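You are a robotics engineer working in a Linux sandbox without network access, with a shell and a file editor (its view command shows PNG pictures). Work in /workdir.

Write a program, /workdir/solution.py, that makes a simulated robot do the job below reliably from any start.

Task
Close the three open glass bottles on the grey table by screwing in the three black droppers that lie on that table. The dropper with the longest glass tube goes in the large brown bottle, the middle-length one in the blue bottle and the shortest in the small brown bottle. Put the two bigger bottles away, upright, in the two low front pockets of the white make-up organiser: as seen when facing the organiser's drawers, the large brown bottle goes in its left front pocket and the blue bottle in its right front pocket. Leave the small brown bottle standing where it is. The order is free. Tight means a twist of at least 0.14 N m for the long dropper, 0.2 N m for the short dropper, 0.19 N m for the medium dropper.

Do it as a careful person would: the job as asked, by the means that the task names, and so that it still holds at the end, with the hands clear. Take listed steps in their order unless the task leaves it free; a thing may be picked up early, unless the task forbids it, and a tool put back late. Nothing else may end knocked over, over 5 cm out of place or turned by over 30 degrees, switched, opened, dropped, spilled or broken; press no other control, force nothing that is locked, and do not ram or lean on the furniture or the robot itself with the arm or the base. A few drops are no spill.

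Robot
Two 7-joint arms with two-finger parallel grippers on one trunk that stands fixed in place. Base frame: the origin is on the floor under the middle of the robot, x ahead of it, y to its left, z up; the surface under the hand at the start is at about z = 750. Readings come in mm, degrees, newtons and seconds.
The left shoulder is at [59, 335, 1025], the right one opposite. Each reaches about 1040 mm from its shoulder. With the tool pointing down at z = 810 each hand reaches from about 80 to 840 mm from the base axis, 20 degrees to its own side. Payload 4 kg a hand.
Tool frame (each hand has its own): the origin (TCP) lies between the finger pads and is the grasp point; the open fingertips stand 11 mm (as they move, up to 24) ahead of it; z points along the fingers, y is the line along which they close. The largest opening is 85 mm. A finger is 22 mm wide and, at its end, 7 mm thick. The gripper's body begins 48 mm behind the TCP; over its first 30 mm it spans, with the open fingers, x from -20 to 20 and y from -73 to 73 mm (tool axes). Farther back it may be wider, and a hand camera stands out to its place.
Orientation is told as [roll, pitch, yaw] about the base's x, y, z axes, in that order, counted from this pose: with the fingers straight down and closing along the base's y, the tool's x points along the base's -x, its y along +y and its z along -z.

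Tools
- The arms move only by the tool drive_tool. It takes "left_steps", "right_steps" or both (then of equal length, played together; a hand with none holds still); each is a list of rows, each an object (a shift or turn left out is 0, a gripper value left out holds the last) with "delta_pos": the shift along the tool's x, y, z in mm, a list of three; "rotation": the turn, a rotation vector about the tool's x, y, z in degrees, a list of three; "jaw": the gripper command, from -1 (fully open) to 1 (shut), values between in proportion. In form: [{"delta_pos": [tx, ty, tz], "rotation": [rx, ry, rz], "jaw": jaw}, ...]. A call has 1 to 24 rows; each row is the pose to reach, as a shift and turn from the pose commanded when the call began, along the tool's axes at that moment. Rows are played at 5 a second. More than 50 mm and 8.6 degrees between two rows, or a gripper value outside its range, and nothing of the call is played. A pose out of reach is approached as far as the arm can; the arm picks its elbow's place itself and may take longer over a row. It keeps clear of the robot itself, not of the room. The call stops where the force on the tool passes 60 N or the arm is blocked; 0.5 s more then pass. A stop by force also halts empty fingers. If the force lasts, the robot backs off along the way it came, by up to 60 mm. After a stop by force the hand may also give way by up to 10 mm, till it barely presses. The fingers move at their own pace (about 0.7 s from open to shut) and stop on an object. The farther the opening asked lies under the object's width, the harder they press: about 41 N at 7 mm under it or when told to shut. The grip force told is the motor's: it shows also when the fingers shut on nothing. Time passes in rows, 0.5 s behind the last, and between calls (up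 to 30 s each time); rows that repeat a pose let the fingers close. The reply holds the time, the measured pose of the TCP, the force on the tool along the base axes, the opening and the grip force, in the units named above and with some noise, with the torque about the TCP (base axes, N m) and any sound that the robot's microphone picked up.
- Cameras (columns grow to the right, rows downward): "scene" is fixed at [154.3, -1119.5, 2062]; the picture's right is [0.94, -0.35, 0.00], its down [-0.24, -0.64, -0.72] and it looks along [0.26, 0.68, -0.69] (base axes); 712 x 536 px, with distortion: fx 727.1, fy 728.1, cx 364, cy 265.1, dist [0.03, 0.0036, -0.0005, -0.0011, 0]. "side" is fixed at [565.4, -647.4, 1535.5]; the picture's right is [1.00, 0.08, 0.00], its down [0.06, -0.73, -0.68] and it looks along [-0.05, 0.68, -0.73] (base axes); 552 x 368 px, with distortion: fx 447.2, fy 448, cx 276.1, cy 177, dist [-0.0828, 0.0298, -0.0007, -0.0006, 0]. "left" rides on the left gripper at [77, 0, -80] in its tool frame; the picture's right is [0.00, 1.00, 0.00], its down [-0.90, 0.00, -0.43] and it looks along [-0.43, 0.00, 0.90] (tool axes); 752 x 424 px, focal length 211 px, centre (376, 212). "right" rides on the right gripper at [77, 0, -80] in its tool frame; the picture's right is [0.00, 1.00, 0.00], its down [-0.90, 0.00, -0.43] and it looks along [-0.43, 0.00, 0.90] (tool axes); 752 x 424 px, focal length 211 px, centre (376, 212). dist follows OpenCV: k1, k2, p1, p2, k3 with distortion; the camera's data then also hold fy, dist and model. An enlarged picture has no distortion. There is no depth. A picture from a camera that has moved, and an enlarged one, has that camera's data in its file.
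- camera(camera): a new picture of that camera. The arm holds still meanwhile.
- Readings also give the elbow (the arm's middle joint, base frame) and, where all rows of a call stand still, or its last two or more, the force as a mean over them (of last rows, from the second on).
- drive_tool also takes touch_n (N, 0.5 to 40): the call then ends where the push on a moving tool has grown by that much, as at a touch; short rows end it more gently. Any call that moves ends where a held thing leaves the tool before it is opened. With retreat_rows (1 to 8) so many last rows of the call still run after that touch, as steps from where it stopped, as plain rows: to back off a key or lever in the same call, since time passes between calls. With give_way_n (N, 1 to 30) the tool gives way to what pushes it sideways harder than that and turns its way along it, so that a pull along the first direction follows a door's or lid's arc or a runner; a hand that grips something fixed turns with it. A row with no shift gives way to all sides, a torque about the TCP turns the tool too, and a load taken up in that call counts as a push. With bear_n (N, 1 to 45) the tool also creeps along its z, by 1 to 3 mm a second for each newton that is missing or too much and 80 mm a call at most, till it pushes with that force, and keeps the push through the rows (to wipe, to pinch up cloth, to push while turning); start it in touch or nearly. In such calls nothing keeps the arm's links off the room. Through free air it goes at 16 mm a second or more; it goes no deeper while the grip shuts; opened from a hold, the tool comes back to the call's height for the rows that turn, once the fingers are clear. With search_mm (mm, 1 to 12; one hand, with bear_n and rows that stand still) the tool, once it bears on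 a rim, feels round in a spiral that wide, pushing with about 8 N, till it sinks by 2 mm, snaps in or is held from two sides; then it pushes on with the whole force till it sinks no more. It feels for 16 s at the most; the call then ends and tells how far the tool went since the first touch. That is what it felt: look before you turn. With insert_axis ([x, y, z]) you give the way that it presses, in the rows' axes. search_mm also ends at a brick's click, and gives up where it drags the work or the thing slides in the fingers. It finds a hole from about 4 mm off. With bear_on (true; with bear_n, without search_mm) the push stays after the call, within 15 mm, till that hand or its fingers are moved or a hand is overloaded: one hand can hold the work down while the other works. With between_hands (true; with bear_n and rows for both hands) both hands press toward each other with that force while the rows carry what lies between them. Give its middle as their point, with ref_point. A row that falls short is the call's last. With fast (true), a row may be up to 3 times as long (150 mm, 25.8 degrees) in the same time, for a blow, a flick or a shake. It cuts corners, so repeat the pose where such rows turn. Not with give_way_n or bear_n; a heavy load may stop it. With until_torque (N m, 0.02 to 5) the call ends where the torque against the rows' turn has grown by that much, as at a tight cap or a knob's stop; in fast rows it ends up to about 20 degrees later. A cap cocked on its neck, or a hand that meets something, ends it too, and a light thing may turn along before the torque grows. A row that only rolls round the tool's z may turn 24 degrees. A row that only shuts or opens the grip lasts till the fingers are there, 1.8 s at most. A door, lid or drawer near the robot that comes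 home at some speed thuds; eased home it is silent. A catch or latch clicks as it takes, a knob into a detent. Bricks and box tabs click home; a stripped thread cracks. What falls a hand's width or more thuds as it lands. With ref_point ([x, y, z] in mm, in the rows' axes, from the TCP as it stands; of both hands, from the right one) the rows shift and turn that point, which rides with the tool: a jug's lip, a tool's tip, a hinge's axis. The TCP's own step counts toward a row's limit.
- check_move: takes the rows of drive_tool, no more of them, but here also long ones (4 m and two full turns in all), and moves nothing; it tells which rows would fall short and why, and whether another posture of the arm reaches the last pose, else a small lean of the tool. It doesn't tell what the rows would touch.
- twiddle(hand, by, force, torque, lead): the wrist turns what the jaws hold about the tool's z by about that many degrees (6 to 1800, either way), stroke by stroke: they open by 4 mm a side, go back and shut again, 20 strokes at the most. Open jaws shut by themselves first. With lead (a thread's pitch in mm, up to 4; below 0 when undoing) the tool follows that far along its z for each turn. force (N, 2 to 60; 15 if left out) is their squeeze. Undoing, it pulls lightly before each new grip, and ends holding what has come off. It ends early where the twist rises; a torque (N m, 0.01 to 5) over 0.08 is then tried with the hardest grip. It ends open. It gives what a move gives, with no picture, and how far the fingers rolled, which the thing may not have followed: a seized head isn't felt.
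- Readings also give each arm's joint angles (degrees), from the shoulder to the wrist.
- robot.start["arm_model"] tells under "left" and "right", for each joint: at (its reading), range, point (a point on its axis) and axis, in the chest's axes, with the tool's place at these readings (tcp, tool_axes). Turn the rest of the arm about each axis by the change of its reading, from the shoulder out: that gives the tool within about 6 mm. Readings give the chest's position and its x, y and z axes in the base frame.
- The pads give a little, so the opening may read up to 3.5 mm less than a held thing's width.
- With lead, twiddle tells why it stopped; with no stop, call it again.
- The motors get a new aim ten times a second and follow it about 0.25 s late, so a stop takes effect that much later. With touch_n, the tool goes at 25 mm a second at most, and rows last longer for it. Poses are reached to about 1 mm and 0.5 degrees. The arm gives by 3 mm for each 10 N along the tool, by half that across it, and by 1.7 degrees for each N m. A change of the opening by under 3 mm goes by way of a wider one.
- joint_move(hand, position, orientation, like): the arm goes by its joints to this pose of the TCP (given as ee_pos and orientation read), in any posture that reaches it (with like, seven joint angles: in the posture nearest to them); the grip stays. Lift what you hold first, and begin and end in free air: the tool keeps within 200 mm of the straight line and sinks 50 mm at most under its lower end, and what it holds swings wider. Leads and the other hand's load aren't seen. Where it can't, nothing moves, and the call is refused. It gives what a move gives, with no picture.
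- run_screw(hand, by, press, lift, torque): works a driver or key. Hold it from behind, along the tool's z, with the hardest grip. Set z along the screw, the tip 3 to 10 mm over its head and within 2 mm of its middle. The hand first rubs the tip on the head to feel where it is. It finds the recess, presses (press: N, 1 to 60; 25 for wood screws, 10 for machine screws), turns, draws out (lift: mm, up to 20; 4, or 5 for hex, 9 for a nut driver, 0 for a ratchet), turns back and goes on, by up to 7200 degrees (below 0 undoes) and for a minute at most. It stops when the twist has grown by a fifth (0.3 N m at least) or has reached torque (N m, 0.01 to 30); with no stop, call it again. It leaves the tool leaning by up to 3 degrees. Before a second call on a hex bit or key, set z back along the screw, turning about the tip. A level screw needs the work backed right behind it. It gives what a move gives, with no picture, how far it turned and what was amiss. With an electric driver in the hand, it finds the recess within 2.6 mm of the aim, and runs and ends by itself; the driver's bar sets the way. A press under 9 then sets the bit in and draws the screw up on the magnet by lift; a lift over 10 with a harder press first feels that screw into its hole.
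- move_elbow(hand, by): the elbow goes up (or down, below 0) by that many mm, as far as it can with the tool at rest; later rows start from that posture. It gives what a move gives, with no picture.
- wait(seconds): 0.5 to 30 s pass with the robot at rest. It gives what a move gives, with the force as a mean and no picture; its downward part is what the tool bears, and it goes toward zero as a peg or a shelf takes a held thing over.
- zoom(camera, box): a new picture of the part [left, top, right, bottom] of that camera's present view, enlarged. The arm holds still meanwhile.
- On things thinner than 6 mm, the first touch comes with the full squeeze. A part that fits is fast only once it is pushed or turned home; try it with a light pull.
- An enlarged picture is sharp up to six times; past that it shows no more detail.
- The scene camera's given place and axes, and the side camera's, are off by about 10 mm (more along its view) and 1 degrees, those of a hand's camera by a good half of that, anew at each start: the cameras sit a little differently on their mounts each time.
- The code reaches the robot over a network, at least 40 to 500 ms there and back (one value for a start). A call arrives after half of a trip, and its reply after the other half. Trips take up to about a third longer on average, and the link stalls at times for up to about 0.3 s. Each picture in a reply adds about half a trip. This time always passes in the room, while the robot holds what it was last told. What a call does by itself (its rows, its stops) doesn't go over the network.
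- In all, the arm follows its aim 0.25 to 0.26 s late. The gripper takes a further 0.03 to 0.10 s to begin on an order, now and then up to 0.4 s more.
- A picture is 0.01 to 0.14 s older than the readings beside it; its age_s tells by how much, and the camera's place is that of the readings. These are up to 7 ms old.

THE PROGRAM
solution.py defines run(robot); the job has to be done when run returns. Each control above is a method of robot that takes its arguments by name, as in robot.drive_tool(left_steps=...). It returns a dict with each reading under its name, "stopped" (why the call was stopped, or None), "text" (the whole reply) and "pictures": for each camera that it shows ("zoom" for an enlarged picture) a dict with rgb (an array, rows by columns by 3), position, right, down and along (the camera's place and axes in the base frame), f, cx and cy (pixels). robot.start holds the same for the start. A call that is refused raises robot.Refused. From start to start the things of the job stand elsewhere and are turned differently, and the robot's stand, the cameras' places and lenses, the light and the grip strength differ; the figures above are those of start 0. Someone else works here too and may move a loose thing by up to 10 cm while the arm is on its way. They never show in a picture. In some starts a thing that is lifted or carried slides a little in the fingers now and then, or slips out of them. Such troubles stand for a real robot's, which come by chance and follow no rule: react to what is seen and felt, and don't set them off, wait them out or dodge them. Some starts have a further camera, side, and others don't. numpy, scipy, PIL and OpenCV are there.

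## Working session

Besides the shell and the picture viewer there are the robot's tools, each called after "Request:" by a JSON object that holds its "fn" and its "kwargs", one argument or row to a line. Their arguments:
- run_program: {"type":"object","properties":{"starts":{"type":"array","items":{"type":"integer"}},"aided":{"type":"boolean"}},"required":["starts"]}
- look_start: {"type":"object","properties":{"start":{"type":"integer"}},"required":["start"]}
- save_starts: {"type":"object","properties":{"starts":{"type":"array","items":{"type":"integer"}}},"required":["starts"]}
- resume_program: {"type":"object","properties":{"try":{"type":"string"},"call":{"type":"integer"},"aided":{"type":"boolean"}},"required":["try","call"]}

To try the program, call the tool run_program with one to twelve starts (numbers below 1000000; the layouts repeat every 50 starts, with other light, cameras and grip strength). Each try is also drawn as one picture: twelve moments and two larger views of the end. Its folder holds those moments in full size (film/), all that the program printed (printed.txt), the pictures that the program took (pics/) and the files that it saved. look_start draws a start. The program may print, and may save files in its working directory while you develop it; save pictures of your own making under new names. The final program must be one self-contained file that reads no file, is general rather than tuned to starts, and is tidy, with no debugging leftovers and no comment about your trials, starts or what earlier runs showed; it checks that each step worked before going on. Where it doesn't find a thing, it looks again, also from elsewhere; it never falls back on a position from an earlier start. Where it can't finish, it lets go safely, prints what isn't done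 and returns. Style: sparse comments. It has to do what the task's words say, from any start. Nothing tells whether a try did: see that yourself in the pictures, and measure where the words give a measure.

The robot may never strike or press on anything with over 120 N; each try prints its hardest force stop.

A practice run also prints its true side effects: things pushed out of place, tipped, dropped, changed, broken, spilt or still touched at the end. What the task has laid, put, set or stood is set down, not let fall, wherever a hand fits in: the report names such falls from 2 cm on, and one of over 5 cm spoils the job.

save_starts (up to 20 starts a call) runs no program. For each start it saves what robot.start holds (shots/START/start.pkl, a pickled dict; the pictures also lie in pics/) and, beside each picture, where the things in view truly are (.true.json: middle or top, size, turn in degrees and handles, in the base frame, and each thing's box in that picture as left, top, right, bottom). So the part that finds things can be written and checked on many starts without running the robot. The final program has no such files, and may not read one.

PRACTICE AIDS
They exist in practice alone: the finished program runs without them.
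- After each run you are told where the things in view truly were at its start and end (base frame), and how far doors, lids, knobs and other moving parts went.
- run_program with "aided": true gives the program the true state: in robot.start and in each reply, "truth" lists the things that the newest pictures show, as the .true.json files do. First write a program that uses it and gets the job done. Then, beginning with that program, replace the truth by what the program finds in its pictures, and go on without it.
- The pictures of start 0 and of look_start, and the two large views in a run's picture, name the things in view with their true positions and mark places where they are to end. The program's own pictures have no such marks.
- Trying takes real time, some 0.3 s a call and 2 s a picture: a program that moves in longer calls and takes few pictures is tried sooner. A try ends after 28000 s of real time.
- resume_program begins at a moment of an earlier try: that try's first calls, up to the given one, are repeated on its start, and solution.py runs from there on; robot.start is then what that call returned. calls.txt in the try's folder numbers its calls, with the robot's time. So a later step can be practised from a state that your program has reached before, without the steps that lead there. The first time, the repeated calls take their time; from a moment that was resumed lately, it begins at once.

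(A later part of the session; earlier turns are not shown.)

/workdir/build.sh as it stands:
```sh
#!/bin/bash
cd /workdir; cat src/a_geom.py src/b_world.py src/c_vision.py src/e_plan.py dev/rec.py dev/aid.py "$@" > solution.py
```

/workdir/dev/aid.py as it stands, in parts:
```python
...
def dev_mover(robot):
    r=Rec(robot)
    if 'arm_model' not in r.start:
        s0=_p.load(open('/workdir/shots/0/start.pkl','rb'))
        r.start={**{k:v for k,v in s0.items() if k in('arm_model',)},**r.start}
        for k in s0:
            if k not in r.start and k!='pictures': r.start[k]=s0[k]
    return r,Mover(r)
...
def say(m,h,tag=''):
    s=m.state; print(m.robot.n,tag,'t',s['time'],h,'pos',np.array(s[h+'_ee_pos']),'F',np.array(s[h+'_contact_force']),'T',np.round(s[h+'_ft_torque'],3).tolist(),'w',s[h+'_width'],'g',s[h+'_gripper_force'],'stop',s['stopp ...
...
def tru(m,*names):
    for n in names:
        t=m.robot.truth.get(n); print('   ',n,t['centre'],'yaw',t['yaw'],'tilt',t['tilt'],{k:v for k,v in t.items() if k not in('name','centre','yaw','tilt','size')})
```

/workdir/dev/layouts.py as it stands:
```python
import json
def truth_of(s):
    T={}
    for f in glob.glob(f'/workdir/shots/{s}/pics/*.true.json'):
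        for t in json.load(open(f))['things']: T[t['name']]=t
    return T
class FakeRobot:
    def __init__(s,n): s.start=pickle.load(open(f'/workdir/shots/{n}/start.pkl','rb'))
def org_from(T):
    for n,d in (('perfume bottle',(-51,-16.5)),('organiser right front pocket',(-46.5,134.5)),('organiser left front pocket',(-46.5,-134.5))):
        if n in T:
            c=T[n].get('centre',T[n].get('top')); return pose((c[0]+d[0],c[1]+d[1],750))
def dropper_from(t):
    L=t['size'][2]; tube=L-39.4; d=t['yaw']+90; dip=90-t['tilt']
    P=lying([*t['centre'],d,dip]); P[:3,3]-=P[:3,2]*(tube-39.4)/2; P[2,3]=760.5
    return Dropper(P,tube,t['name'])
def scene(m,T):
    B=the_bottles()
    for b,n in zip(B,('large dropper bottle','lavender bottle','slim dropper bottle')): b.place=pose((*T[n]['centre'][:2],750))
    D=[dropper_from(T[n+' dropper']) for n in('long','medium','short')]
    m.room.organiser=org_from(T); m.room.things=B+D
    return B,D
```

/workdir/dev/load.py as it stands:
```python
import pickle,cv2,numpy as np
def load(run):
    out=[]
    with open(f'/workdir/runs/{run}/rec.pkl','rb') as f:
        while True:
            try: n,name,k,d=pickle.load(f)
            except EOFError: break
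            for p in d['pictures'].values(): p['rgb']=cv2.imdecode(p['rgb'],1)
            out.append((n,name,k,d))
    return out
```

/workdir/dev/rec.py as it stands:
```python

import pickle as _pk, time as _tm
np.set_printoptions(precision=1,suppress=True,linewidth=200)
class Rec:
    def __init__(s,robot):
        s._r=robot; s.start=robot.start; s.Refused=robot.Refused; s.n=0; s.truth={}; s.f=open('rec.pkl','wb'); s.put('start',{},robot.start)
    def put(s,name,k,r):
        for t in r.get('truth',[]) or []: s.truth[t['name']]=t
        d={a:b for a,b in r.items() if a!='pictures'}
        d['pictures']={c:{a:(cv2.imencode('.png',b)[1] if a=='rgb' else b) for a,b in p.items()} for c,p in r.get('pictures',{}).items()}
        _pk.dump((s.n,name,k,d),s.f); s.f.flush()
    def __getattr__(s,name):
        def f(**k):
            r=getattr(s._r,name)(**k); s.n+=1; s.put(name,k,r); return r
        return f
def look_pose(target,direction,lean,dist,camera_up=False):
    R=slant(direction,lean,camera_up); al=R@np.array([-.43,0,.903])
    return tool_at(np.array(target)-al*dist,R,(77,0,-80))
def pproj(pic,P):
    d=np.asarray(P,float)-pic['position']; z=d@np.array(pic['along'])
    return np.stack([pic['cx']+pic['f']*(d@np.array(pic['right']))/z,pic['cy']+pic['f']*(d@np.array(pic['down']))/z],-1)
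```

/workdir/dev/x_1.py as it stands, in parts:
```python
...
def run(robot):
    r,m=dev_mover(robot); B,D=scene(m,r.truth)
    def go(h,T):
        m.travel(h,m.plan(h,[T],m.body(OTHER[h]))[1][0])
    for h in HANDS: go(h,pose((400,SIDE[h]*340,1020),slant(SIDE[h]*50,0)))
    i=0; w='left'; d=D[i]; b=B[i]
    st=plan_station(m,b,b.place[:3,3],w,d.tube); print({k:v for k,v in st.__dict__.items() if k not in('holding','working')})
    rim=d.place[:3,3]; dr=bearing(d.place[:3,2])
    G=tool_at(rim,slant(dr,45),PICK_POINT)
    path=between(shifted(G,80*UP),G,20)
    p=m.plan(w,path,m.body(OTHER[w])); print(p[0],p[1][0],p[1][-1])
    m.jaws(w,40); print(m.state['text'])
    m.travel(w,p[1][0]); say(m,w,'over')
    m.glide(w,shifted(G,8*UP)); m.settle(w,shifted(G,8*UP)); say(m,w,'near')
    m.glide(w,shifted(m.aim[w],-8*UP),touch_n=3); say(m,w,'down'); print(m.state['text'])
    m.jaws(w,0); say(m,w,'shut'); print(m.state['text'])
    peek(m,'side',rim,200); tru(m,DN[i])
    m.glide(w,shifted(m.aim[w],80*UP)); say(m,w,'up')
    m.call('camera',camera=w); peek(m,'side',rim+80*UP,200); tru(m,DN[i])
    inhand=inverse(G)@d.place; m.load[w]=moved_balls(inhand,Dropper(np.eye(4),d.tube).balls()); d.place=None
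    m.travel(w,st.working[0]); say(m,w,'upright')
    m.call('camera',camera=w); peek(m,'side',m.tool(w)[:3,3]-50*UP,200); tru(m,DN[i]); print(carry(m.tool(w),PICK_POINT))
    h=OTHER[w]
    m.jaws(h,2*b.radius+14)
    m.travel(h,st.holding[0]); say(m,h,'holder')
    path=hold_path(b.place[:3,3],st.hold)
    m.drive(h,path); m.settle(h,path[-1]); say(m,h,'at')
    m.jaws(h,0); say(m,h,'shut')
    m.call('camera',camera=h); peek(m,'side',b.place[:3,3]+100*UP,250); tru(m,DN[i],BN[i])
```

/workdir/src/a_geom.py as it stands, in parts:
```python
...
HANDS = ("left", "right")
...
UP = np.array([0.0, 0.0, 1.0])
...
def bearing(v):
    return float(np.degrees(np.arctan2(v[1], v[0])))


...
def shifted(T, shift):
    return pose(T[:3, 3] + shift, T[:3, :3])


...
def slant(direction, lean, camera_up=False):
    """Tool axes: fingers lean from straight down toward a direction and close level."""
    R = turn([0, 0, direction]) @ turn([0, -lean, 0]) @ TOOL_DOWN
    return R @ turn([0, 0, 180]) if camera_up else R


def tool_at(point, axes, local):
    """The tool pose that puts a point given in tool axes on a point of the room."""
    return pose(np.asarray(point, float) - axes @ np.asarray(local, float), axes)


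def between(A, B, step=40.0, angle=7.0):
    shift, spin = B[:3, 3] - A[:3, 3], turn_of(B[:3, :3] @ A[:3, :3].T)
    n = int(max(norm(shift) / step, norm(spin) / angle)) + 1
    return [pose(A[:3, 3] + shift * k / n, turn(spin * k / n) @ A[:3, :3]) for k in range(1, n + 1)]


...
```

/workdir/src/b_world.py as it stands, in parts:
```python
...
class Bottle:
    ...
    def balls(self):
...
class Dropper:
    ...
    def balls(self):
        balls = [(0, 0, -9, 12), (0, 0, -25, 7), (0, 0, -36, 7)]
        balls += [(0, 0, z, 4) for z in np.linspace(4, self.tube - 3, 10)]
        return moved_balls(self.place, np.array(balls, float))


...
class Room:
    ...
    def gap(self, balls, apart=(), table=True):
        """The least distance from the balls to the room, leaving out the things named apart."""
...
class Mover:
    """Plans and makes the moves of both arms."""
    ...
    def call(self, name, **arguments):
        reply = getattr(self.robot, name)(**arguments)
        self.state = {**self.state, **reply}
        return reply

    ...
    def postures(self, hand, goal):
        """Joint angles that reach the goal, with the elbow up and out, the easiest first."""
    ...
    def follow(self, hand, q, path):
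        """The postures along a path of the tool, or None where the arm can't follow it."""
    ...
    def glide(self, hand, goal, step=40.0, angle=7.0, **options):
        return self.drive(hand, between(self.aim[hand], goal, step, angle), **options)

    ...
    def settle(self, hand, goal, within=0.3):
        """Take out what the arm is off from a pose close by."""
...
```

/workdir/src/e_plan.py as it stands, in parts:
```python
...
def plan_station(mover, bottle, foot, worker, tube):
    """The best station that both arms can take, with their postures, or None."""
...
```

```bash
cd /workdir; cat > dev/t11.py <<'E'
exec(open('/workdir/dev/env.py').read()); exec(open('/workdir/dev/layouts.py').read())
PICK_POINT=np.array([-3.9,0,26.1])
for s in (0,2,8,17):
  T=truth_of(s); m=Mover(FakeRobot(s)); B,D=scene(m,T)
  for d in D:
   for w in HANDS:
    G=tool_at(d.place[:3,3],slant(bearing(d.place[:3,2]),45),PICK_POINT)
    path=between(shifted(G,80*UP),G,20)
    qs=m.postures(w,path[0]); print(s,d.name,w,len(qs))
    for q in qs[:3]:
        f=m.follow(w,q,path); print('    ',q.round(),None if f is None else (f[-1].round(),round(m.room.gap(m.arms[w].balls(f[-1])))))
print(m.arms['left'].low,m.arms['left'].high)
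E
python3 dev/t11.py
```

```text
0 long dropper left 0
0 long dropper right 8
     [ 54.  53. -28.  90.  84.  64.  52.] (array([ 56.,  60., -26.,  90.,  90.,  61.,  44.]), 157)
     [  49.   57.  -39.   90.  -90.  -71. -129.] (array([  50.,   63.,  -36.,   90.,  -85.,  -69., -136.]), 157)
     [ 62.  50. -15.  91.  77.  55.  53.] (array([ 63.,  57., -12.,  91.,  82.,  52.,  45.]), 157)
0 medium dropper left 7
     [ 56.  55. -28.  86.  83.  64.  54.] (array([ 57.,  61., -25.,  86.,  87.,  62.,  47.]), 157)
     [  50.   58.  -39.   86.  -91.  -72. -127.] (array([  52.,   64.,  -36.,   86.,  -86.,  -69., -133.]), 157)
     [ 63.  52. -15.  86.  75.  56.  56.] (array([ 64.,  59., -13.,  87.,  80.,  53.,  48.]), 157)
0 medium dropper right 0
0 short dropper left 11
     [ -9.  57. -33.  85. -24.  49. -70.] (array([ -9.,  63., -33.,  85., -23.,  44., -65.]), 136)
     [-19.  66. -57.  85.   7.  46. -93.] (array([-18.,  73., -54.,  85.,   9.,  42., -90.]), 136)
     [  1.  52. -14.  85. -42.  56. -57.] (array([  0.,  59., -15.,  86., -43.,  51., -51.]), 136)
0 short dropper right 0
2 long dropper left 9
     [  8.  48. -45. 124. 117.  60.  42.] (array([ 10.,  58., -41., 124., 127.,  66.,  34.]), 157)
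     [ 20.  41. -26. 125. 119.  47.  33.] (array([ 21.,  52., -25., 125., 128.,  54.,  24.]), 157)
     [   7.   48.  -46.  124.  -63.  -60. -138.] (array([  10.,   58.,  -42.,  124.,  -53.,  -66., -146.]), 157)
2 long dropper right 9
     [ 31.  61. -50.  90. 101.  72.  59.] (array([ 32.,  67., -47.,  91., 107.,  71.,  53.]), 157)
     [ 43.  53. -27.  91.  89.  55.  57.] (array([ 44.,  59., -24.,  91.,  96.,  54.,  49.]), 157)
     [  39.   54.  -33.   91.  -87.  -60. -123.] (array([  41.,   61.,  -30.,   91.,  -81.,  -58., -131.]), 157)
2 medium dropper left 8
     [ 43.  72. -56.  64. 103.  79.  73.] (array([ 43.,  77., -54.,  64., 106.,  77.,  68.]), 157)
     [ 56.  61. -17.  64.  72.  57.  74.] (array([ 57.,  67., -15.,  65.,  76.,  54.,  68.]), 157)
     [  50.   64.  -33.   64.  -96.  -66. -108.] (array([  51.,   70.,  -30.,   64.,  -92.,  -63., -114.]), 157)
2 medium dropper right 7
     [ -6.  41. -36. 136. 137.  50.  32.] (array([ -4.,  54., -33., 136., 145.,  61.,  27.]), 157)
     [  -3.   40.  -32.  136.  -41.  -48. -150.] (array([  -2.,   53.,  -30.,  136.,  -33.,  -60., -156.]), 157)
     [ 12.  36. -11. 136. 149.  40.  14.] (array([ 11.,  49., -12., 136., 154.,  52.,   9.]), 157)
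2 short dropper left 9
     [  1.  67. -30.  55. -20.  64. -79.] (array([  1.,  73., -30.,  55., -20.,  59., -75.]), 157)
     [ -7.  75. -57.  55.  10.  62. -95.] (array([ -7.,  80., -55.,  55.,  11.,  58., -91.]), 157)
     [  8.  64. -10.  56. -39.  68. -70.] (array([  8.,  70., -11.,  56., -39.,  64., -66.]), 157)
2 short dropper right 0
8 long dropper left 0
8 long dropper right 7
     [  53.   60.  -38.   79.  -92.  -73. -123.] (array([  54.,   66.,  -35.,   79.,  -88.,  -70., -129.]), 157)
     [ 64.  55. -16.  79.  73.  59.  60.] (array([ 65.,  61., -14.,  80.,  77.,  56.,  53.]), 157)
     [76. 53.  6. 80. 56. 47. 67.] (array([77., 60.,  9., 80., 59., 42., 60.]), 157)
8 medium dropper left 9
     [ 52.  51. -29.  97.  87.  63.  48.] (array([ 53.,  58., -27.,  97.,  93.,  61.,  40.]), 157)
     [  46.   55.  -40.   96.  -88.  -70. -133.] (array([  48.,   61.,  -37.,   97.,  -82.,  -69., -140.]), 157)
     [ 61.  48. -13.  97.  79.  52.  49.] (array([ 63.,  55., -11.,  97.,  85.,  50.,  40.]), 157)
8 medium dropper right 2
     [  19.   44.  -43.  140.  -64.  -66. -157.] None
     [   4.   66.  -74.  140.  -67.  -98. -144.] None
8 short dropper left 10
     [-14.  56. -32.  86. -24.  52. -65.] (array([-14.,  63., -31.,  86., -23.,  47., -61.]), 68)
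     [-25.  66. -56.  86.   6.  49. -88.] (array([-24.,  72., -53.,  86.,   8.,  44., -85.]), 68)
     [ -5.  52. -15.  87. -39.  58. -54.] (array([ -5.,  59., -15.,  87., -40.,  53., -49.]), 68)
8 short dropper right 0
17 long dropper left 8
     [ 10.  49. -50. 131. 115.  68.  36.] (array([ 13.,  60., -45., 131., 125.,  75.,  28.]), 157)
     [ 24.  40. -28. 131. 117.  52.  27.] (array([ 25.,  52., -27., 131., 127.,  61.,  17.]), 157)
     [  18.   43.  -38.  131.  -64.  -59. -149.] (array([  20.,   55.,  -34.,  131.,  -54.,  -66., -158.]), 157)
17 long dropper right 10
     [ 46.  51. -28.  96.  90.  59.  51.] (array([ 48.,  58., -25.,  96.,  96.,  57.,  43.]), 157)
     [ 31.  64. -58.  96. 104.  82.  54.] (array([ 33.,  70., -54.,  96., 110.,  81.,  48.]), 157)
     [  41.   54.  -36.   96.  -87.  -64. -129.] (array([  43.,   60.,  -33.,   96.,  -80.,  -63., -137.]), 157)
17 medium dropper left 7
     [ 60.  59. -17.  70.  73.  59.  68.] (array([ 61.,  65., -15.,  70.,  76.,  55.,  62.]), 157)
     [  52.   63.  -35.   70.  -94.  -69. -115.] (array([  53.,   68.,  -33.,   70.,  -90.,  -67., -120.]), 157)
     [73. 57. 10. 71. 49. 46. 77.] (array([74., 63., 12., 71., 51., 41., 71.]), 157)
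17 medium dropper right 0
17 short dropper left 10
     [ -2.  62. -32.  70. -21.  55. -77.] (array([ -2.,  68., -32.,  70., -21.,  50., -73.]), 157)
     [-11.  71. -57.  70.   9.  53. -96.] (array([-10.,  76., -55.,  70.,  11.,  48., -93.]), 157)
     [  7.  58. -12.  71. -41.  61. -65.] (array([  7.,  64., -12.,  71., -42.,  56., -60.]), 157)
17 short dropper right 0
[-175. -126. -175.    2. -175. -117. -175.] [175. 126. 175. 145. 175. 117. 175.]
```

```bash
cd /workdir; sed -i "s/i=0; w='left'/i=0; w='right'/" dev/x_1.py; ./build.sh dev/x_1.py
cat > dev/t10.py <<'E'
exec(open('/workdir/dev/env.py').read()); exec(open('/workdir/dev/layouts.py').read())
for s in range(0,30,2):
    T=truth_of(s)
    if org_from(T) is None: continue
    m=Mover(FakeRobot(s)); B,D=scene(m,T); o=f'{s:2d}'; t=time.time()
    for i,gone,w in ((0,[],'right'),(0,[1],'right'),(1,[],'left'),(1,[0],'left')):
        m.room.things=[B[k] for k in range(3) if k not in gone]+[D[k] for k in range(3) if k not in gone+[i]]
        st=plan_station(m,B[i],B[i].place[:3,3],w,D[i].tube)
        o+=' | '+('-'*20 if st is None else f'{st.hold[0]:3.0f} {st.hold[1]:.0f} {st.first:3.0f} {st.stroke:.0f} {st.lean:.0f} {st.ease:3.0f}')
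    print(o,round(time.time()-t,1))
E
python3 dev/t10.py
```

```text
 0 | -60 78  90 60 45  32 | -60 78  90 60 45  32 |  50 78 -40 60 33  23 |  50 78 -40 60 33  23 2.0
 2 | -70 78  80 60 45  33 | -70 78  80 60 45  33 |  70 78 -10 60 45  26 |  70 78 -10 60 45  26 1.6
 6 | -70 78  80 60 45  33 | -70 78  80 60 45  33 |  60 78 -30 60 33  26 |  60 78 -30 60 33  26 1.9
 8 | -60 78  90 60 45  34 | -60 78  90 60 45  34 |  50 78 -40 60 33  23 |  50 78 -40 60 33  23 1.8
10 | -80 78  70 60 45  34 | -80 78  70 60 45  34 |  50 78 -40 60 33  24 |  50 78 -40 60 33  24 1.6
12 | -60 78  90 60 45  33 | -60 78  90 60 45  33 |  50 78 -40 60 33  23 |  50 78 -40 60 33  23 1.9
14 | -70 78  80 60 45  33 | -70 78  80 60 45  33 |  60 78 -20 60 45  27 |  60 78 -20 60 45  27 1.7
16 | -70 78  80 60 45  34 | -70 78  80 60 45  34 |  70 78 -20 60 33  28 |  70 78 -20 60 33  28 1.9
20 | -50 78 100 60 45  34 | -50 78 100 60 45  34 |  60 78 -30 60 33  28 |  60 78 -30 60 33  28 2.2
22 | -------------------- | -------------------- |  60 78 -30 60 33  23 |  60 78 -30 60 33  23 1.2
24 | -70 78  80 60 45  33 | -70 78  80 60 45  33 |  50 78 -30 60 45  25 |  50 78 -30 60 45  25 1.5
28 | -60 78  90 60 45  33 | -60 78  90 60 45  33 |  50 78 -40 60 33  23 |  50 78 -40 60 33  23 1.8
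```

Request:
{"fn": "run_program", "kwargs": {
  "starts": [0],
  "aided": true
}}

```text
start 0: the program ran to its end; ended at 43 s after 30 calls; force stops 0; side effects: bottle large is still touched; bottle large/cap is still touched; picture: runs/010_start0/film.png
truly, at the start (base frame, mm): large dropper bottle middle [701.0, 87.0, 805.0], turned -22.0 degrees; lavender bottle middle [655.0, -124.0, 789.0], turned -72.0 degrees; slim dropper bottle middle [686.0, -44.0, 779.0], turned 50.0 degrees; organiser right front pocket top [809.0, -202.0, 757.0], turned -90.0 degrees; long dropper middle [496.0, 160.0, 758.0], turned -90.0 degrees; short dropper middle [534.0, 15.0, 761.0], turned 165.0 degrees; medium dropper middle [479.0, -180.0, 760.0], turned -90.0 degrees; perfume cap middle [813.0, -51.0, 909.0], turned -82.0 degrees; perfume bottle middle [813.0, -51.0, 861.0], turned -82.0 degrees; organiser lid middle [843.0, -67.0, 870.0], turned to -0.0 degrees (shut 0.0, open 67.0)
truly, at the end (base frame, mm): large dropper bottle middle [701.0, 87.0, 805.0], turned -22.0 degrees; lavender bottle middle [655.0, -124.0, 789.0], turned -72.0 degrees; slim dropper bottle middle [686.0, -44.0, 779.0], turned 50.0 degrees; organiser right front pocket top [809.0, -202.0, 757.0], turned -90.0 degrees; long dropper middle [702.0, 93.0, 955.0], turned -176.0 degrees; short dropper middle [534.0, 15.0, 761.0], turned 165.0 degrees; perfume cap middle [813.0, -51.0, 909.0], turned -82.0 degrees; perfume bottle middle [813.0, -51.0, 861.0], turned -82.0 degrees; organiser top drawer middle [846.0, -67.0, 830.0], slid to 0.0 (shut 0.0, open 140.0); organiser bottom drawer middle [846.0, -67.0, 773.0], slid to 0.0 (shut 0.0, open 140.0);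 organiser lid middle [843.0, -67.0, 870.0], turned to -0.0 degrees (shut 0.0, open 67.0); make-up organiser middle [855.0, -68.0, 879.0], turned -90.0 degrees; swivel mirror middle [896.0, -67.0, 988.0], turned to 124.1 degrees (shut 0.0, open 180.0); medium dropper middle [479.0, -180.0, 760.0], turned -90.0 degrees
truly, parts that move: organiser lid turns from 0 (shut) to 67 (open) degrees: -0 at the start, -0 to -0 on the way, -0 at the end; organiser top drawer slides from 0 (shut) to 140 (open) mm: 0 at the start, 0 to 0 on the way, 0 at the end; organiser bottom drawer slides from 0 (shut) to 140 (open) mm: 0 at the start, 0 to 0 on the way, 0 at the end; swivel mirror turns from 0 (shut) to 180 (open) degrees: 124.1 at the start, 124.1 to 124.1 on the way, 124.1 at the end
gles: [-38.7, 9.6, -42.6, 103.7, 7.0, 69.2, 123.9]
left_elbow: [105.1, 375.0, 1438.5]
right_ee_pos: [448.8, 158.8, 775.9]
right_orientation: [-0.4, -44.8, 0.3]
right_contact_force: [-0.4, -0.2, 0.2]
right_ft_torque: [-0.03, 0.03, 0.02]
right_width: 40.1
right_gripper_force: 0.1
right_joint angles: [56.3, 59.4, -24.4, 90.5, 88.5, 60.5, 44.7]
right_elbow: [267.2, -34.0, 1240.4]
right joints allow a turn about the tool's z of: [220.0, -130.0]
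chest position: [-0.1, -0.1, 1024.8]
chest axes: [[1.0, 0.0, 0.0], [0.0, 1.0, 0.0], [0.0, 0.0, 1.0]]
12 shut t 19.1 right pos [448.9 158.7 776.9] F [ 0.   0.1 -0.8] T [0.02, -0.01, -0.02] w 21.7 g 41.2 stop None
time: 19.1
left_ee_pos: [399.9, 339.8, 1020.4]
left_orientation: [-0.1, -0.1, 50.1]
left_contact_force: [-0.2, 0.3, 0.9]
left_mean force: [-0.23, -0.2, 0.0]
left_ft_torque: [-0.01, 0.0, 0.01]
left_width: 85.0
left_gripper_force: 0.1
left_joint angles: [-38.7, 9.6, -42.6, 103.7, 7.0, 69.2, 123.9]
left_elbow: [105.1, 375.0, 1438.5]
right_ee_pos: [448.9, 158.7, 776.9]
right_orientation: [-0.4, -44.8, 0.3]
right_contact_force: [0.0, 0.1, -0.8]
right_mean force: [-0.23, -0.14, -0.06]
right_ft_torque: [0.02, -0.01, -0.02]
right_width: 21.7
right_gripper_force: 41.2
right_joint angles: [56.3, 59.3, -24.4, 90.5, 88.4, 60.5, 44.8]
right_elbow: [261.8, -31.3, 1241.6]
right joints allow a turn about the tool's z of: [220.0, -130.0]
chest position: [-0.1, -0.1, 1024.8]
chest axes: [[1.0, 0.0, 0.0], [0.0, 1.0, 0.0], [0.0, 0.0, 1.0]]
    long dropper [497.0, 160.0, 759.0] yaw -88.0 tilt 87 {'foot_top_z': [745.0, 774.0]}
14 up t 20.7 right pos [448.3 161.3 855.4] F [-0.4 -0.3 -0.8] T [0.0, 0.02, 0.01] w 21.7 g 40.8 stop None
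    long dropper [496.0, 163.0, 838.0] yaw -88.0 tilt 88 {'foot_top_z': [825.0, 852.0]}
18 upright t 26.6 right pos [ 700.4   76.5 1002.7] F [ 0.  -0.1 -1. ] T [-0.04, -0.01, -0.03] w 21.7 g 40.4 stop None
    long dropper [702.0, 93.0, 955.0] yaw -176.0 tilt 3 {'foot_top_z': [890.0, 1020.0]}
[700.4  92.2 981.5]
24 holder t 38.0 left pos [671.6 137.5 817.2] F [ 0.2 -0.1  0. ] T [0.02, 0.01, 0.05] w 56.2 g 0.0 stop None
27 at t 41.1 left pos [695.9  95.4 806.2] F [-0.4  0.   0.6] T [-0.02, 0.0, 0.01] w 56.2 g 0.0 stop None
28 shut t 42.8 left pos [696.5  95.4 806.3] F [ 0.8 -0.3  1.4] T [0.02, 0.01, 0.06] w 41.7 g 40.7 stop None
    long dropper [702.0, 93.0, 955.0] yaw -176.0 tilt 3 {'foot_top_z': [890.0, 1021.0]}
    large dropper bottle [701.0, 87.0, 805.0] yaw -22.0 tilt 0 {'foot_top_z': [750.0, 861.0]}
```

View /workdir/runs/010_start0/film.png

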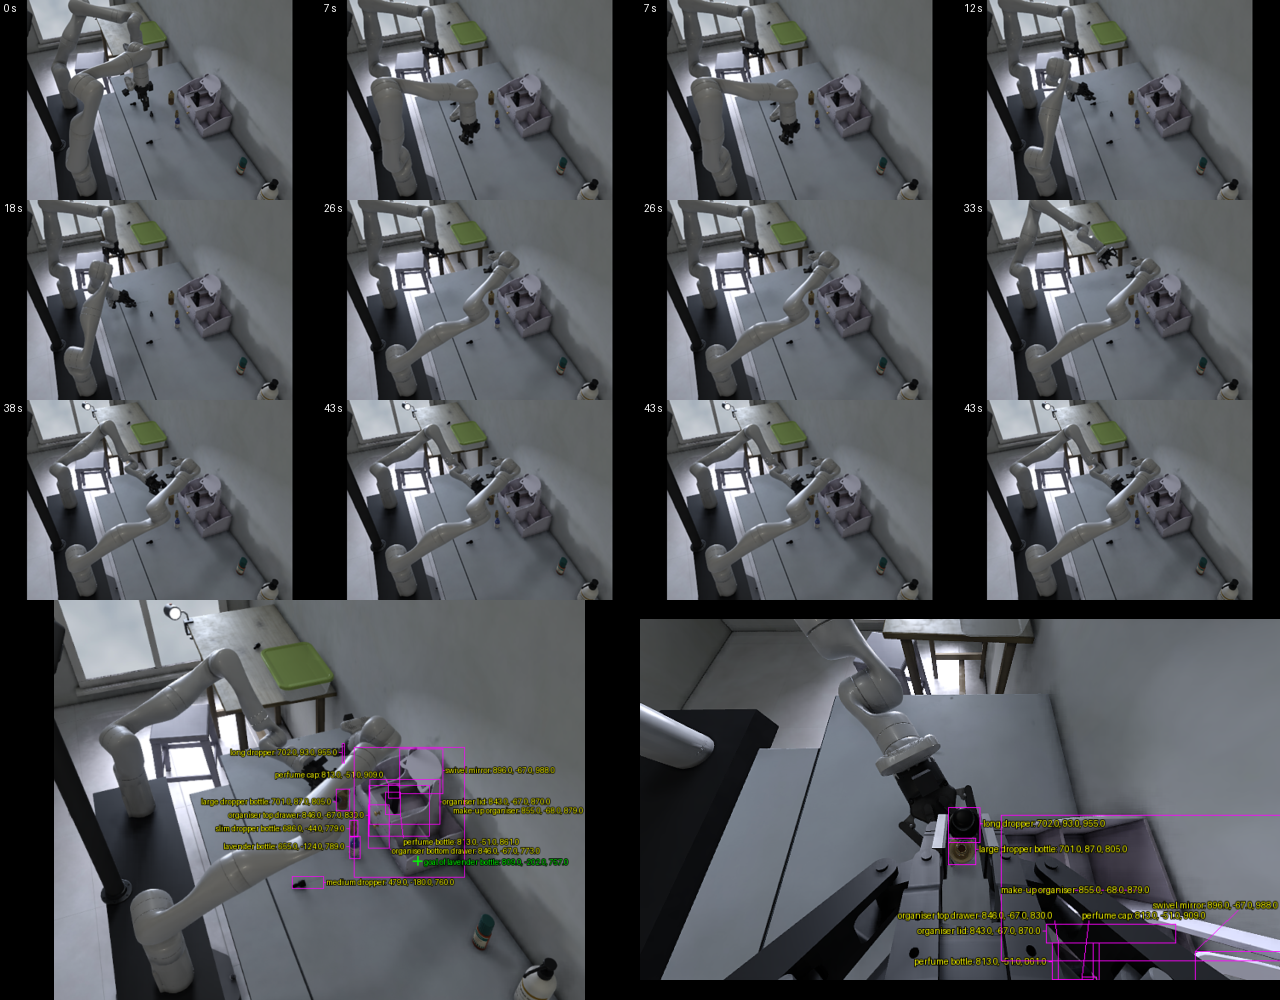

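```bash
cd /workdir; grep -E '^[0-9]+ ' runs/010_start0/printed.txt | head; ls runs/010_start0/pics; cat runs/010_start0/calls.txt | tr '\n' ';'; cat mont.py
```

```text
5 over t 12.3 right pos [449.8 160.2 840.5] F [0.3 0.9 0.3] T [-0.04, 0.02, -0.06] w 40.1 g 0.0 stop None
10 near t 16.9 right pos [449.  159.5 784.2] F [ 0.1 -0.1  0.1] T [-0.01, -0.02, 0.02] w 40.1 g 0.1 stop None
11 down t 17.9 right pos [448.8 158.8 775.9] F [-0.4 -0.2  0.2] T [-0.03, 0.03, 0.02] w 40.1 g 0.1 stop None
12 shut t 19.1 right pos [448.9 158.7 776.9] F [ 0.   0.1 -0.8] T [0.02, -0.01, -0.02] w 21.7 g 41.2 stop None
14 up t 20.7 right pos [448.3 161.3 855.4] F [-0.4 -0.3 -0.8] T [0.0, 0.02, 0.01] w 21.7 g 40.8 stop None
18 upright t 26.6 right pos [ 700.4   76.5 1002.7] F [ 0.  -0.1 -1. ] T [-0.04, -0.01, -0.03] w 21.7 g 40.4 stop None
24 holder t 38.0 left pos [671.6 137.5 817.2] F [ 0.2 -0.1  0. ] T [0.02, 0.01, 0.05] w 56.2 g 0.0 stop None
27 at t 41.1 left pos [695.9  95.4 806.2] F [-0.4  0.   0.6] T [-0.02, 0.0, 0.01] w 56.2 g 0.0 stop None
28 shut t 42.8 left pos [696.5  95.4 806.3] F [ 0.8 -0.3  1.4] T [0.02, 0.01, 0.06] w 41.7 g 40.7 stop None
000_left.json
000_left.png
000_right.json
000_right.png
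000_scene.json
000_scene.png
000_side.json
000_side.png
016_zoom.json
016_zoom.png
018_right.json
018_right.png
019_zoom.json
019_zoom.png
023_right.json
023_right.png
024_zoom.json
024_zoom.png
035_left.json
035_left.png
036_zoom.json
036_zoom.png
1 2.4 s joint_move;2 4.6 s joint_move;3 6.4 s drive_tool;4 9.4 s joint_move;5 12.3 s joint_move;6 13.3 s drive_tool;7 14.2 s drive_tool;8 15.0 s drive_tool;9 15.9 s drive_tool;10 16.9 s drive_tool;11 17.9 s drive_tool;12 19.1 s drive_tool;13 19.2 s zoom;14 20.7 s drive_tool;15 20.8 s camera;16 21.0 s zoom;17 25.5 s joint_move;18 26.6 s joint_move;19 26.7 s camera;20 26.9 s zoom;21 28.2 s drive_tool;22 32.6 s joint_move;23 36.8 s joint_move;24 38.0 s joint_move;25 39.5 s drive_tool;26 40.3 s drive_tool;27 41.1 s drive_tool;28 42.8 s drive_tool;29 42.9 s camera;30 43.1 s zoom;import sys,cv2,numpy as np
def mont(files,cols,out,scale=1.0,crop=None):
    ims=[]
    for f in files:
        im=cv2.imread(f) if isinstance(f,str) else f
        if im is None: continue
        if crop: im=im[crop[1]:crop[3],crop[0]:crop[2]]
        if scale!=1: im=cv2.resize(im,None,fx=scale,fy=scale,interpolation=cv2.INTER_AREA if scale<1 else cv2.INTER_CUBIC)
        im=im.copy()
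        if isinstance(f,str): cv2.putText(im,f[-32:],(3,12),0,0.4,(0,255,255),1)
        ims.append(im)
    h=max(i.shape[0] for i in ims); w=max(i.shape[1] for i in ims)
    rows=(len(ims)+cols-1)//cols
    M=np.zeros((rows*h,cols*w,3),np.uint8)
    for k,i in enumerate(ims): M[k//cols*h:k//cols*h+i.shape[0],k%cols*w:k%cols*w+i.shape[1]]=i
    cv2.imwrite(out,M)
if __name__=='__main__':
    mont(sys.argv[4:],int(sys.argv[2]),sys.argv[1],float(sys.argv[3]))
```

```bash
cd /workdir; p=runs/010_start0/pics; python3 mont.py v/a.png 2 1 $p/018_right.png $p/023_right.png $p/035_left.png $p/036_zoom.png $p/016_zoom.png $p/019_zoom.png; sed -n 1,8p runs/010_start0/printed.txt | cut -c1-300
```

```text
{'worker': 'right', 'holder': 'left', 'hold': (np.float64(-60.0), 78.0, 54.0), 'lean': 45.0, 'first': np.float64(90.0), 'stroke': 60.0, 'ease': np.float64(32.36252063657514)}
0.35671737198080616 [ 54.1  53.2 -28.4  90.3  84.3  63.6  51.6] [ 55.6  59.8 -25.7  90.5  89.6  61.4  44.3]
time: 6.4
left_ee_pos: [399.9, 339.7, 1020.4]
left_orientation: [-0.1, -0.1, 50.1]
left_contact_force: [-0.4, -0.6, -0.4]
left_mean force: [0.12, -0.1, -0.1]
left_ft_torque: [0.02, 0.0, 0.02]
```

View /workdir/v/a.png

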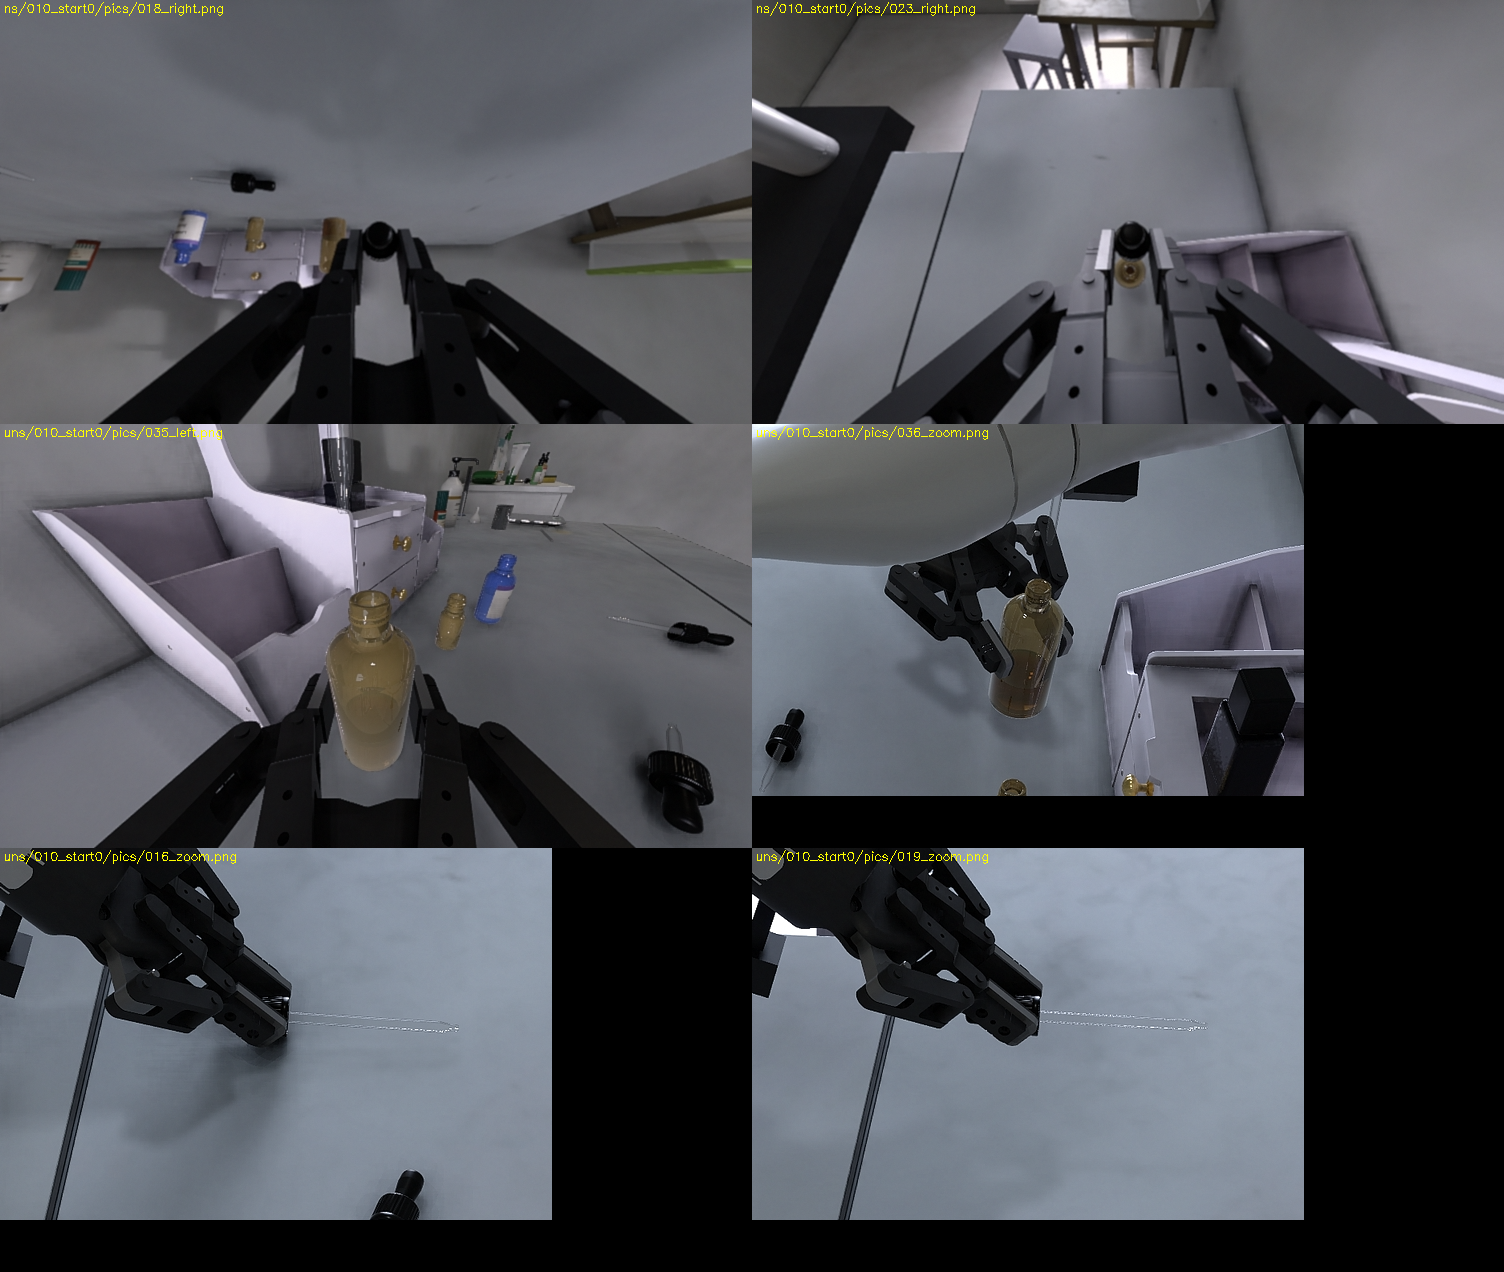

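```bash
cd /workdir; cat > dev/x_2.py <<'E'
PICK_POINT=np.array([-3.9,0,26.1])
def run(robot):
    r,m=dev_mover(robot)
    w,h='right','left'; foot=np.array([701,87,750.]); top=foot+111*UP
    def z():
        m.call('wait',seconds=0.5)
        p=m.call('camera',camera=h)['pictures'][h]
        u,v=pproj(p,top+25*UP)
        m.call('zoom',camera=h,box=[int(u-90),int(max(0,v-75)),int(u+90),int(v+75)]); tru(m,'long dropper'); say(m,w)
    z()
    for d,rise in ((90,8),(30,8),(60,8),(60,3)):
        G=tool_at(top+(89.6+rise)*UP,slant(d,45,True),PICK_POINT)
        m.glide(w,G,angle=8); say(m,w,'raw'); print(G[:3,3]); m.settle(w,G); z()
E
./build.sh dev/x_2.py
```

```text
(no output)
```

Request:
{"fn": "resume_program", "kwargs": {
  "try": "010_start0",
  "call": 30,
  "aided": true
}}

```text
start 0: the program ran to its end; ended at 70 s after 35 calls; force stops 0; side effects: bottle large is still touched; bottle large/cap is still touched; picture: runs/011_start0/film.png
truly, at the start (base frame, mm): large dropper bottle middle [701.0, 87.0, 805.0], turned -22.0 degrees; lavender bottle middle [655.0, -124.0, 789.0], turned -72.0 degrees; slim dropper bottle middle [686.0, -44.0, 779.0], turned 50.0 degrees; organiser right front pocket top [809.0, -202.0, 757.0], turned -90.0 degrees; long dropper middle [496.0, 160.0, 758.0], turned -90.0 degrees; short dropper middle [534.0, 15.0, 761.0], turned 165.0 degrees; medium dropper middle [479.0, -180.0, 760.0], turned -90.0 degrees; perfume cap middle [813.0, -51.0, 909.0], turned -82.0 degrees; perfume bottle middle [813.0, -51.0, 861.0], turned -82.0 degrees; organiser lid middle [843.0, -67.0, 870.0], turned to -0.0 degrees (shut 0.0, open 67.0)
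truly, at the end (base frame, mm): large dropper bottle middle [701.0, 87.0, 806.0], turned -22.0 degrees; lavender bottle middle [655.0, -124.0, 789.0], turned -72.0 degrees; slim dropper bottle middle [686.0, -44.0, 779.0], turned 50.0 degrees; organiser left front pocket top [809.0, 67.0, 757.0], turned -90.0 degrees; organiser right front pocket top [809.0, -202.0, 757.0], turned -90.0 degrees; long dropper middle [703.0, 88.0, 927.0], turned 154.0 degrees; short dropper middle [534.0, 15.0, 761.0], turned 165.0 degrees; perfume cap middle [813.0, -51.0, 909.0], turned -82.0 degrees; perfume bottle middle [813.0, -51.0, 861.0], turned -82.0 degrees; organiser top drawer middle [846.0, -67.0, 830.0], slid to 0.0 (shut 0.0, open 140.0); organiser bottom drawer middle [846.0, -67.0, 773.0], slid to 0.0 (shut 0.0, open 140.0); organiser lid middle [843.0, -67.0, 870.0], turned to -0.0 degrees (shut 0.0, open 67.0); make-up organiser middle [855.0, -68.0, 879.0], turned -90.0 degrees; swivel mirror middle [896.0, -67.0, 988.0], turned to 124.1 degrees (shut 0.0, open 180.0); medium dropper middle [479.0, -180.0, 760.0], turned -90.0 degrees
truly, parts that move: organiser lid turns from 0 (shut) to 67 (open) degrees: -0 at the start, -0 to -0 on the way, -0 at the end; organiser top drawer slides from 0 (shut) to 140 (open) mm: 0 at the start, 0 to 0 on the way, 0 at the end; organiser bottom drawer slides from 0 (shut) to 140 (open) mm: 0 at the start, 0 to 0 on the way, 0 at the end; swivel mirror turns from 0 (shut) to 180 (open) degrees: 124.1 at the start, 124.1 to 124.1 on the way, 124.1 at the end
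    long dropper [702.0, 93.0, 955.0] yaw -176.0 tilt 3 {'foot_top_z': [890.0, 1021.0]}
3  t 44.1 right pos [ 700.8   75.5 1003.1] F [-0.7  0.6 -0.3] T [-0.02, -0.01, 0.02] w 21.7 g 40.6 stop None
4 raw t 45.5 right pos [701.4  71.6 981. ] F [-0.9  0.   0.6] T [0.0, 0.01, 0.0] w 21.7 g 40.5 stop None
[701.   71.3 979.8]
    long dropper [702.0, 88.0, 932.0] yaw -176.0 tilt 4 {'foot_top_z': [866.0, 997.0]}
11  t 50.3 right pos [700.7  70.5 979.7] F [-0.7 -0.4  0.3] T [0.04, 0.01, 0.0] w 21.7 g 41.2 stop None
12 raw t 53.2 right pos [688.1  78.9 980.4] F [-0.4 -0.5 -0.6] T [-0.03, -0.01, 0.02] w 21.7 g 40.2 stop None
[687.4  79.2 979.8]
    long dropper [702.0, 87.0, 932.0] yaw 124.0 tilt 3 {'foot_top_z': [866.0, 997.0]}
19  t 57.7 right pos [686.5  79.  980.1] F [ 0.5 -0.3 -0.2] T [0.0, -0.02, 0.0] w 21.7 g 40.9 stop None
20 raw t 59.6 right pos [694.   74.6 980.9] F [ 0.1 -0.3 -1. ] T [-0.02, -0.01, -0.03] w 21.7 g 40.4 stop None
[693.2  73.4 979.8]
    long dropper [703.0, 88.0, 932.0] yaw 154.0 tilt 3 {'foot_top_z': [867.0, 998.0]}
27  t 64.2 right pos [693.3  73.8 980.5] F [ 0.2 -0.5 -0.6] T [-0.02, 0.0, 0.0] w 21.7 g 41.0 stop None
28 raw t 65.5 right pos [693.6  75.1 974.7] F [-0.6  0.6 -0.4] T [-0.03, -0.03, -0.01] w 21.7 g 41.0 stop None
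[693.2  73.4 974.8]
    long dropper [704.0, 88.0, 927.0] yaw 154.0 tilt 4 {'foot_top_z': [862.0, 993.0]}
35  t 69.9 right pos [693.7  73.  975.1] F [-0.1 -0.2 -0.6] T [0.0, 0.02, 0.01] w 21.7 g 40.5 stop None
```

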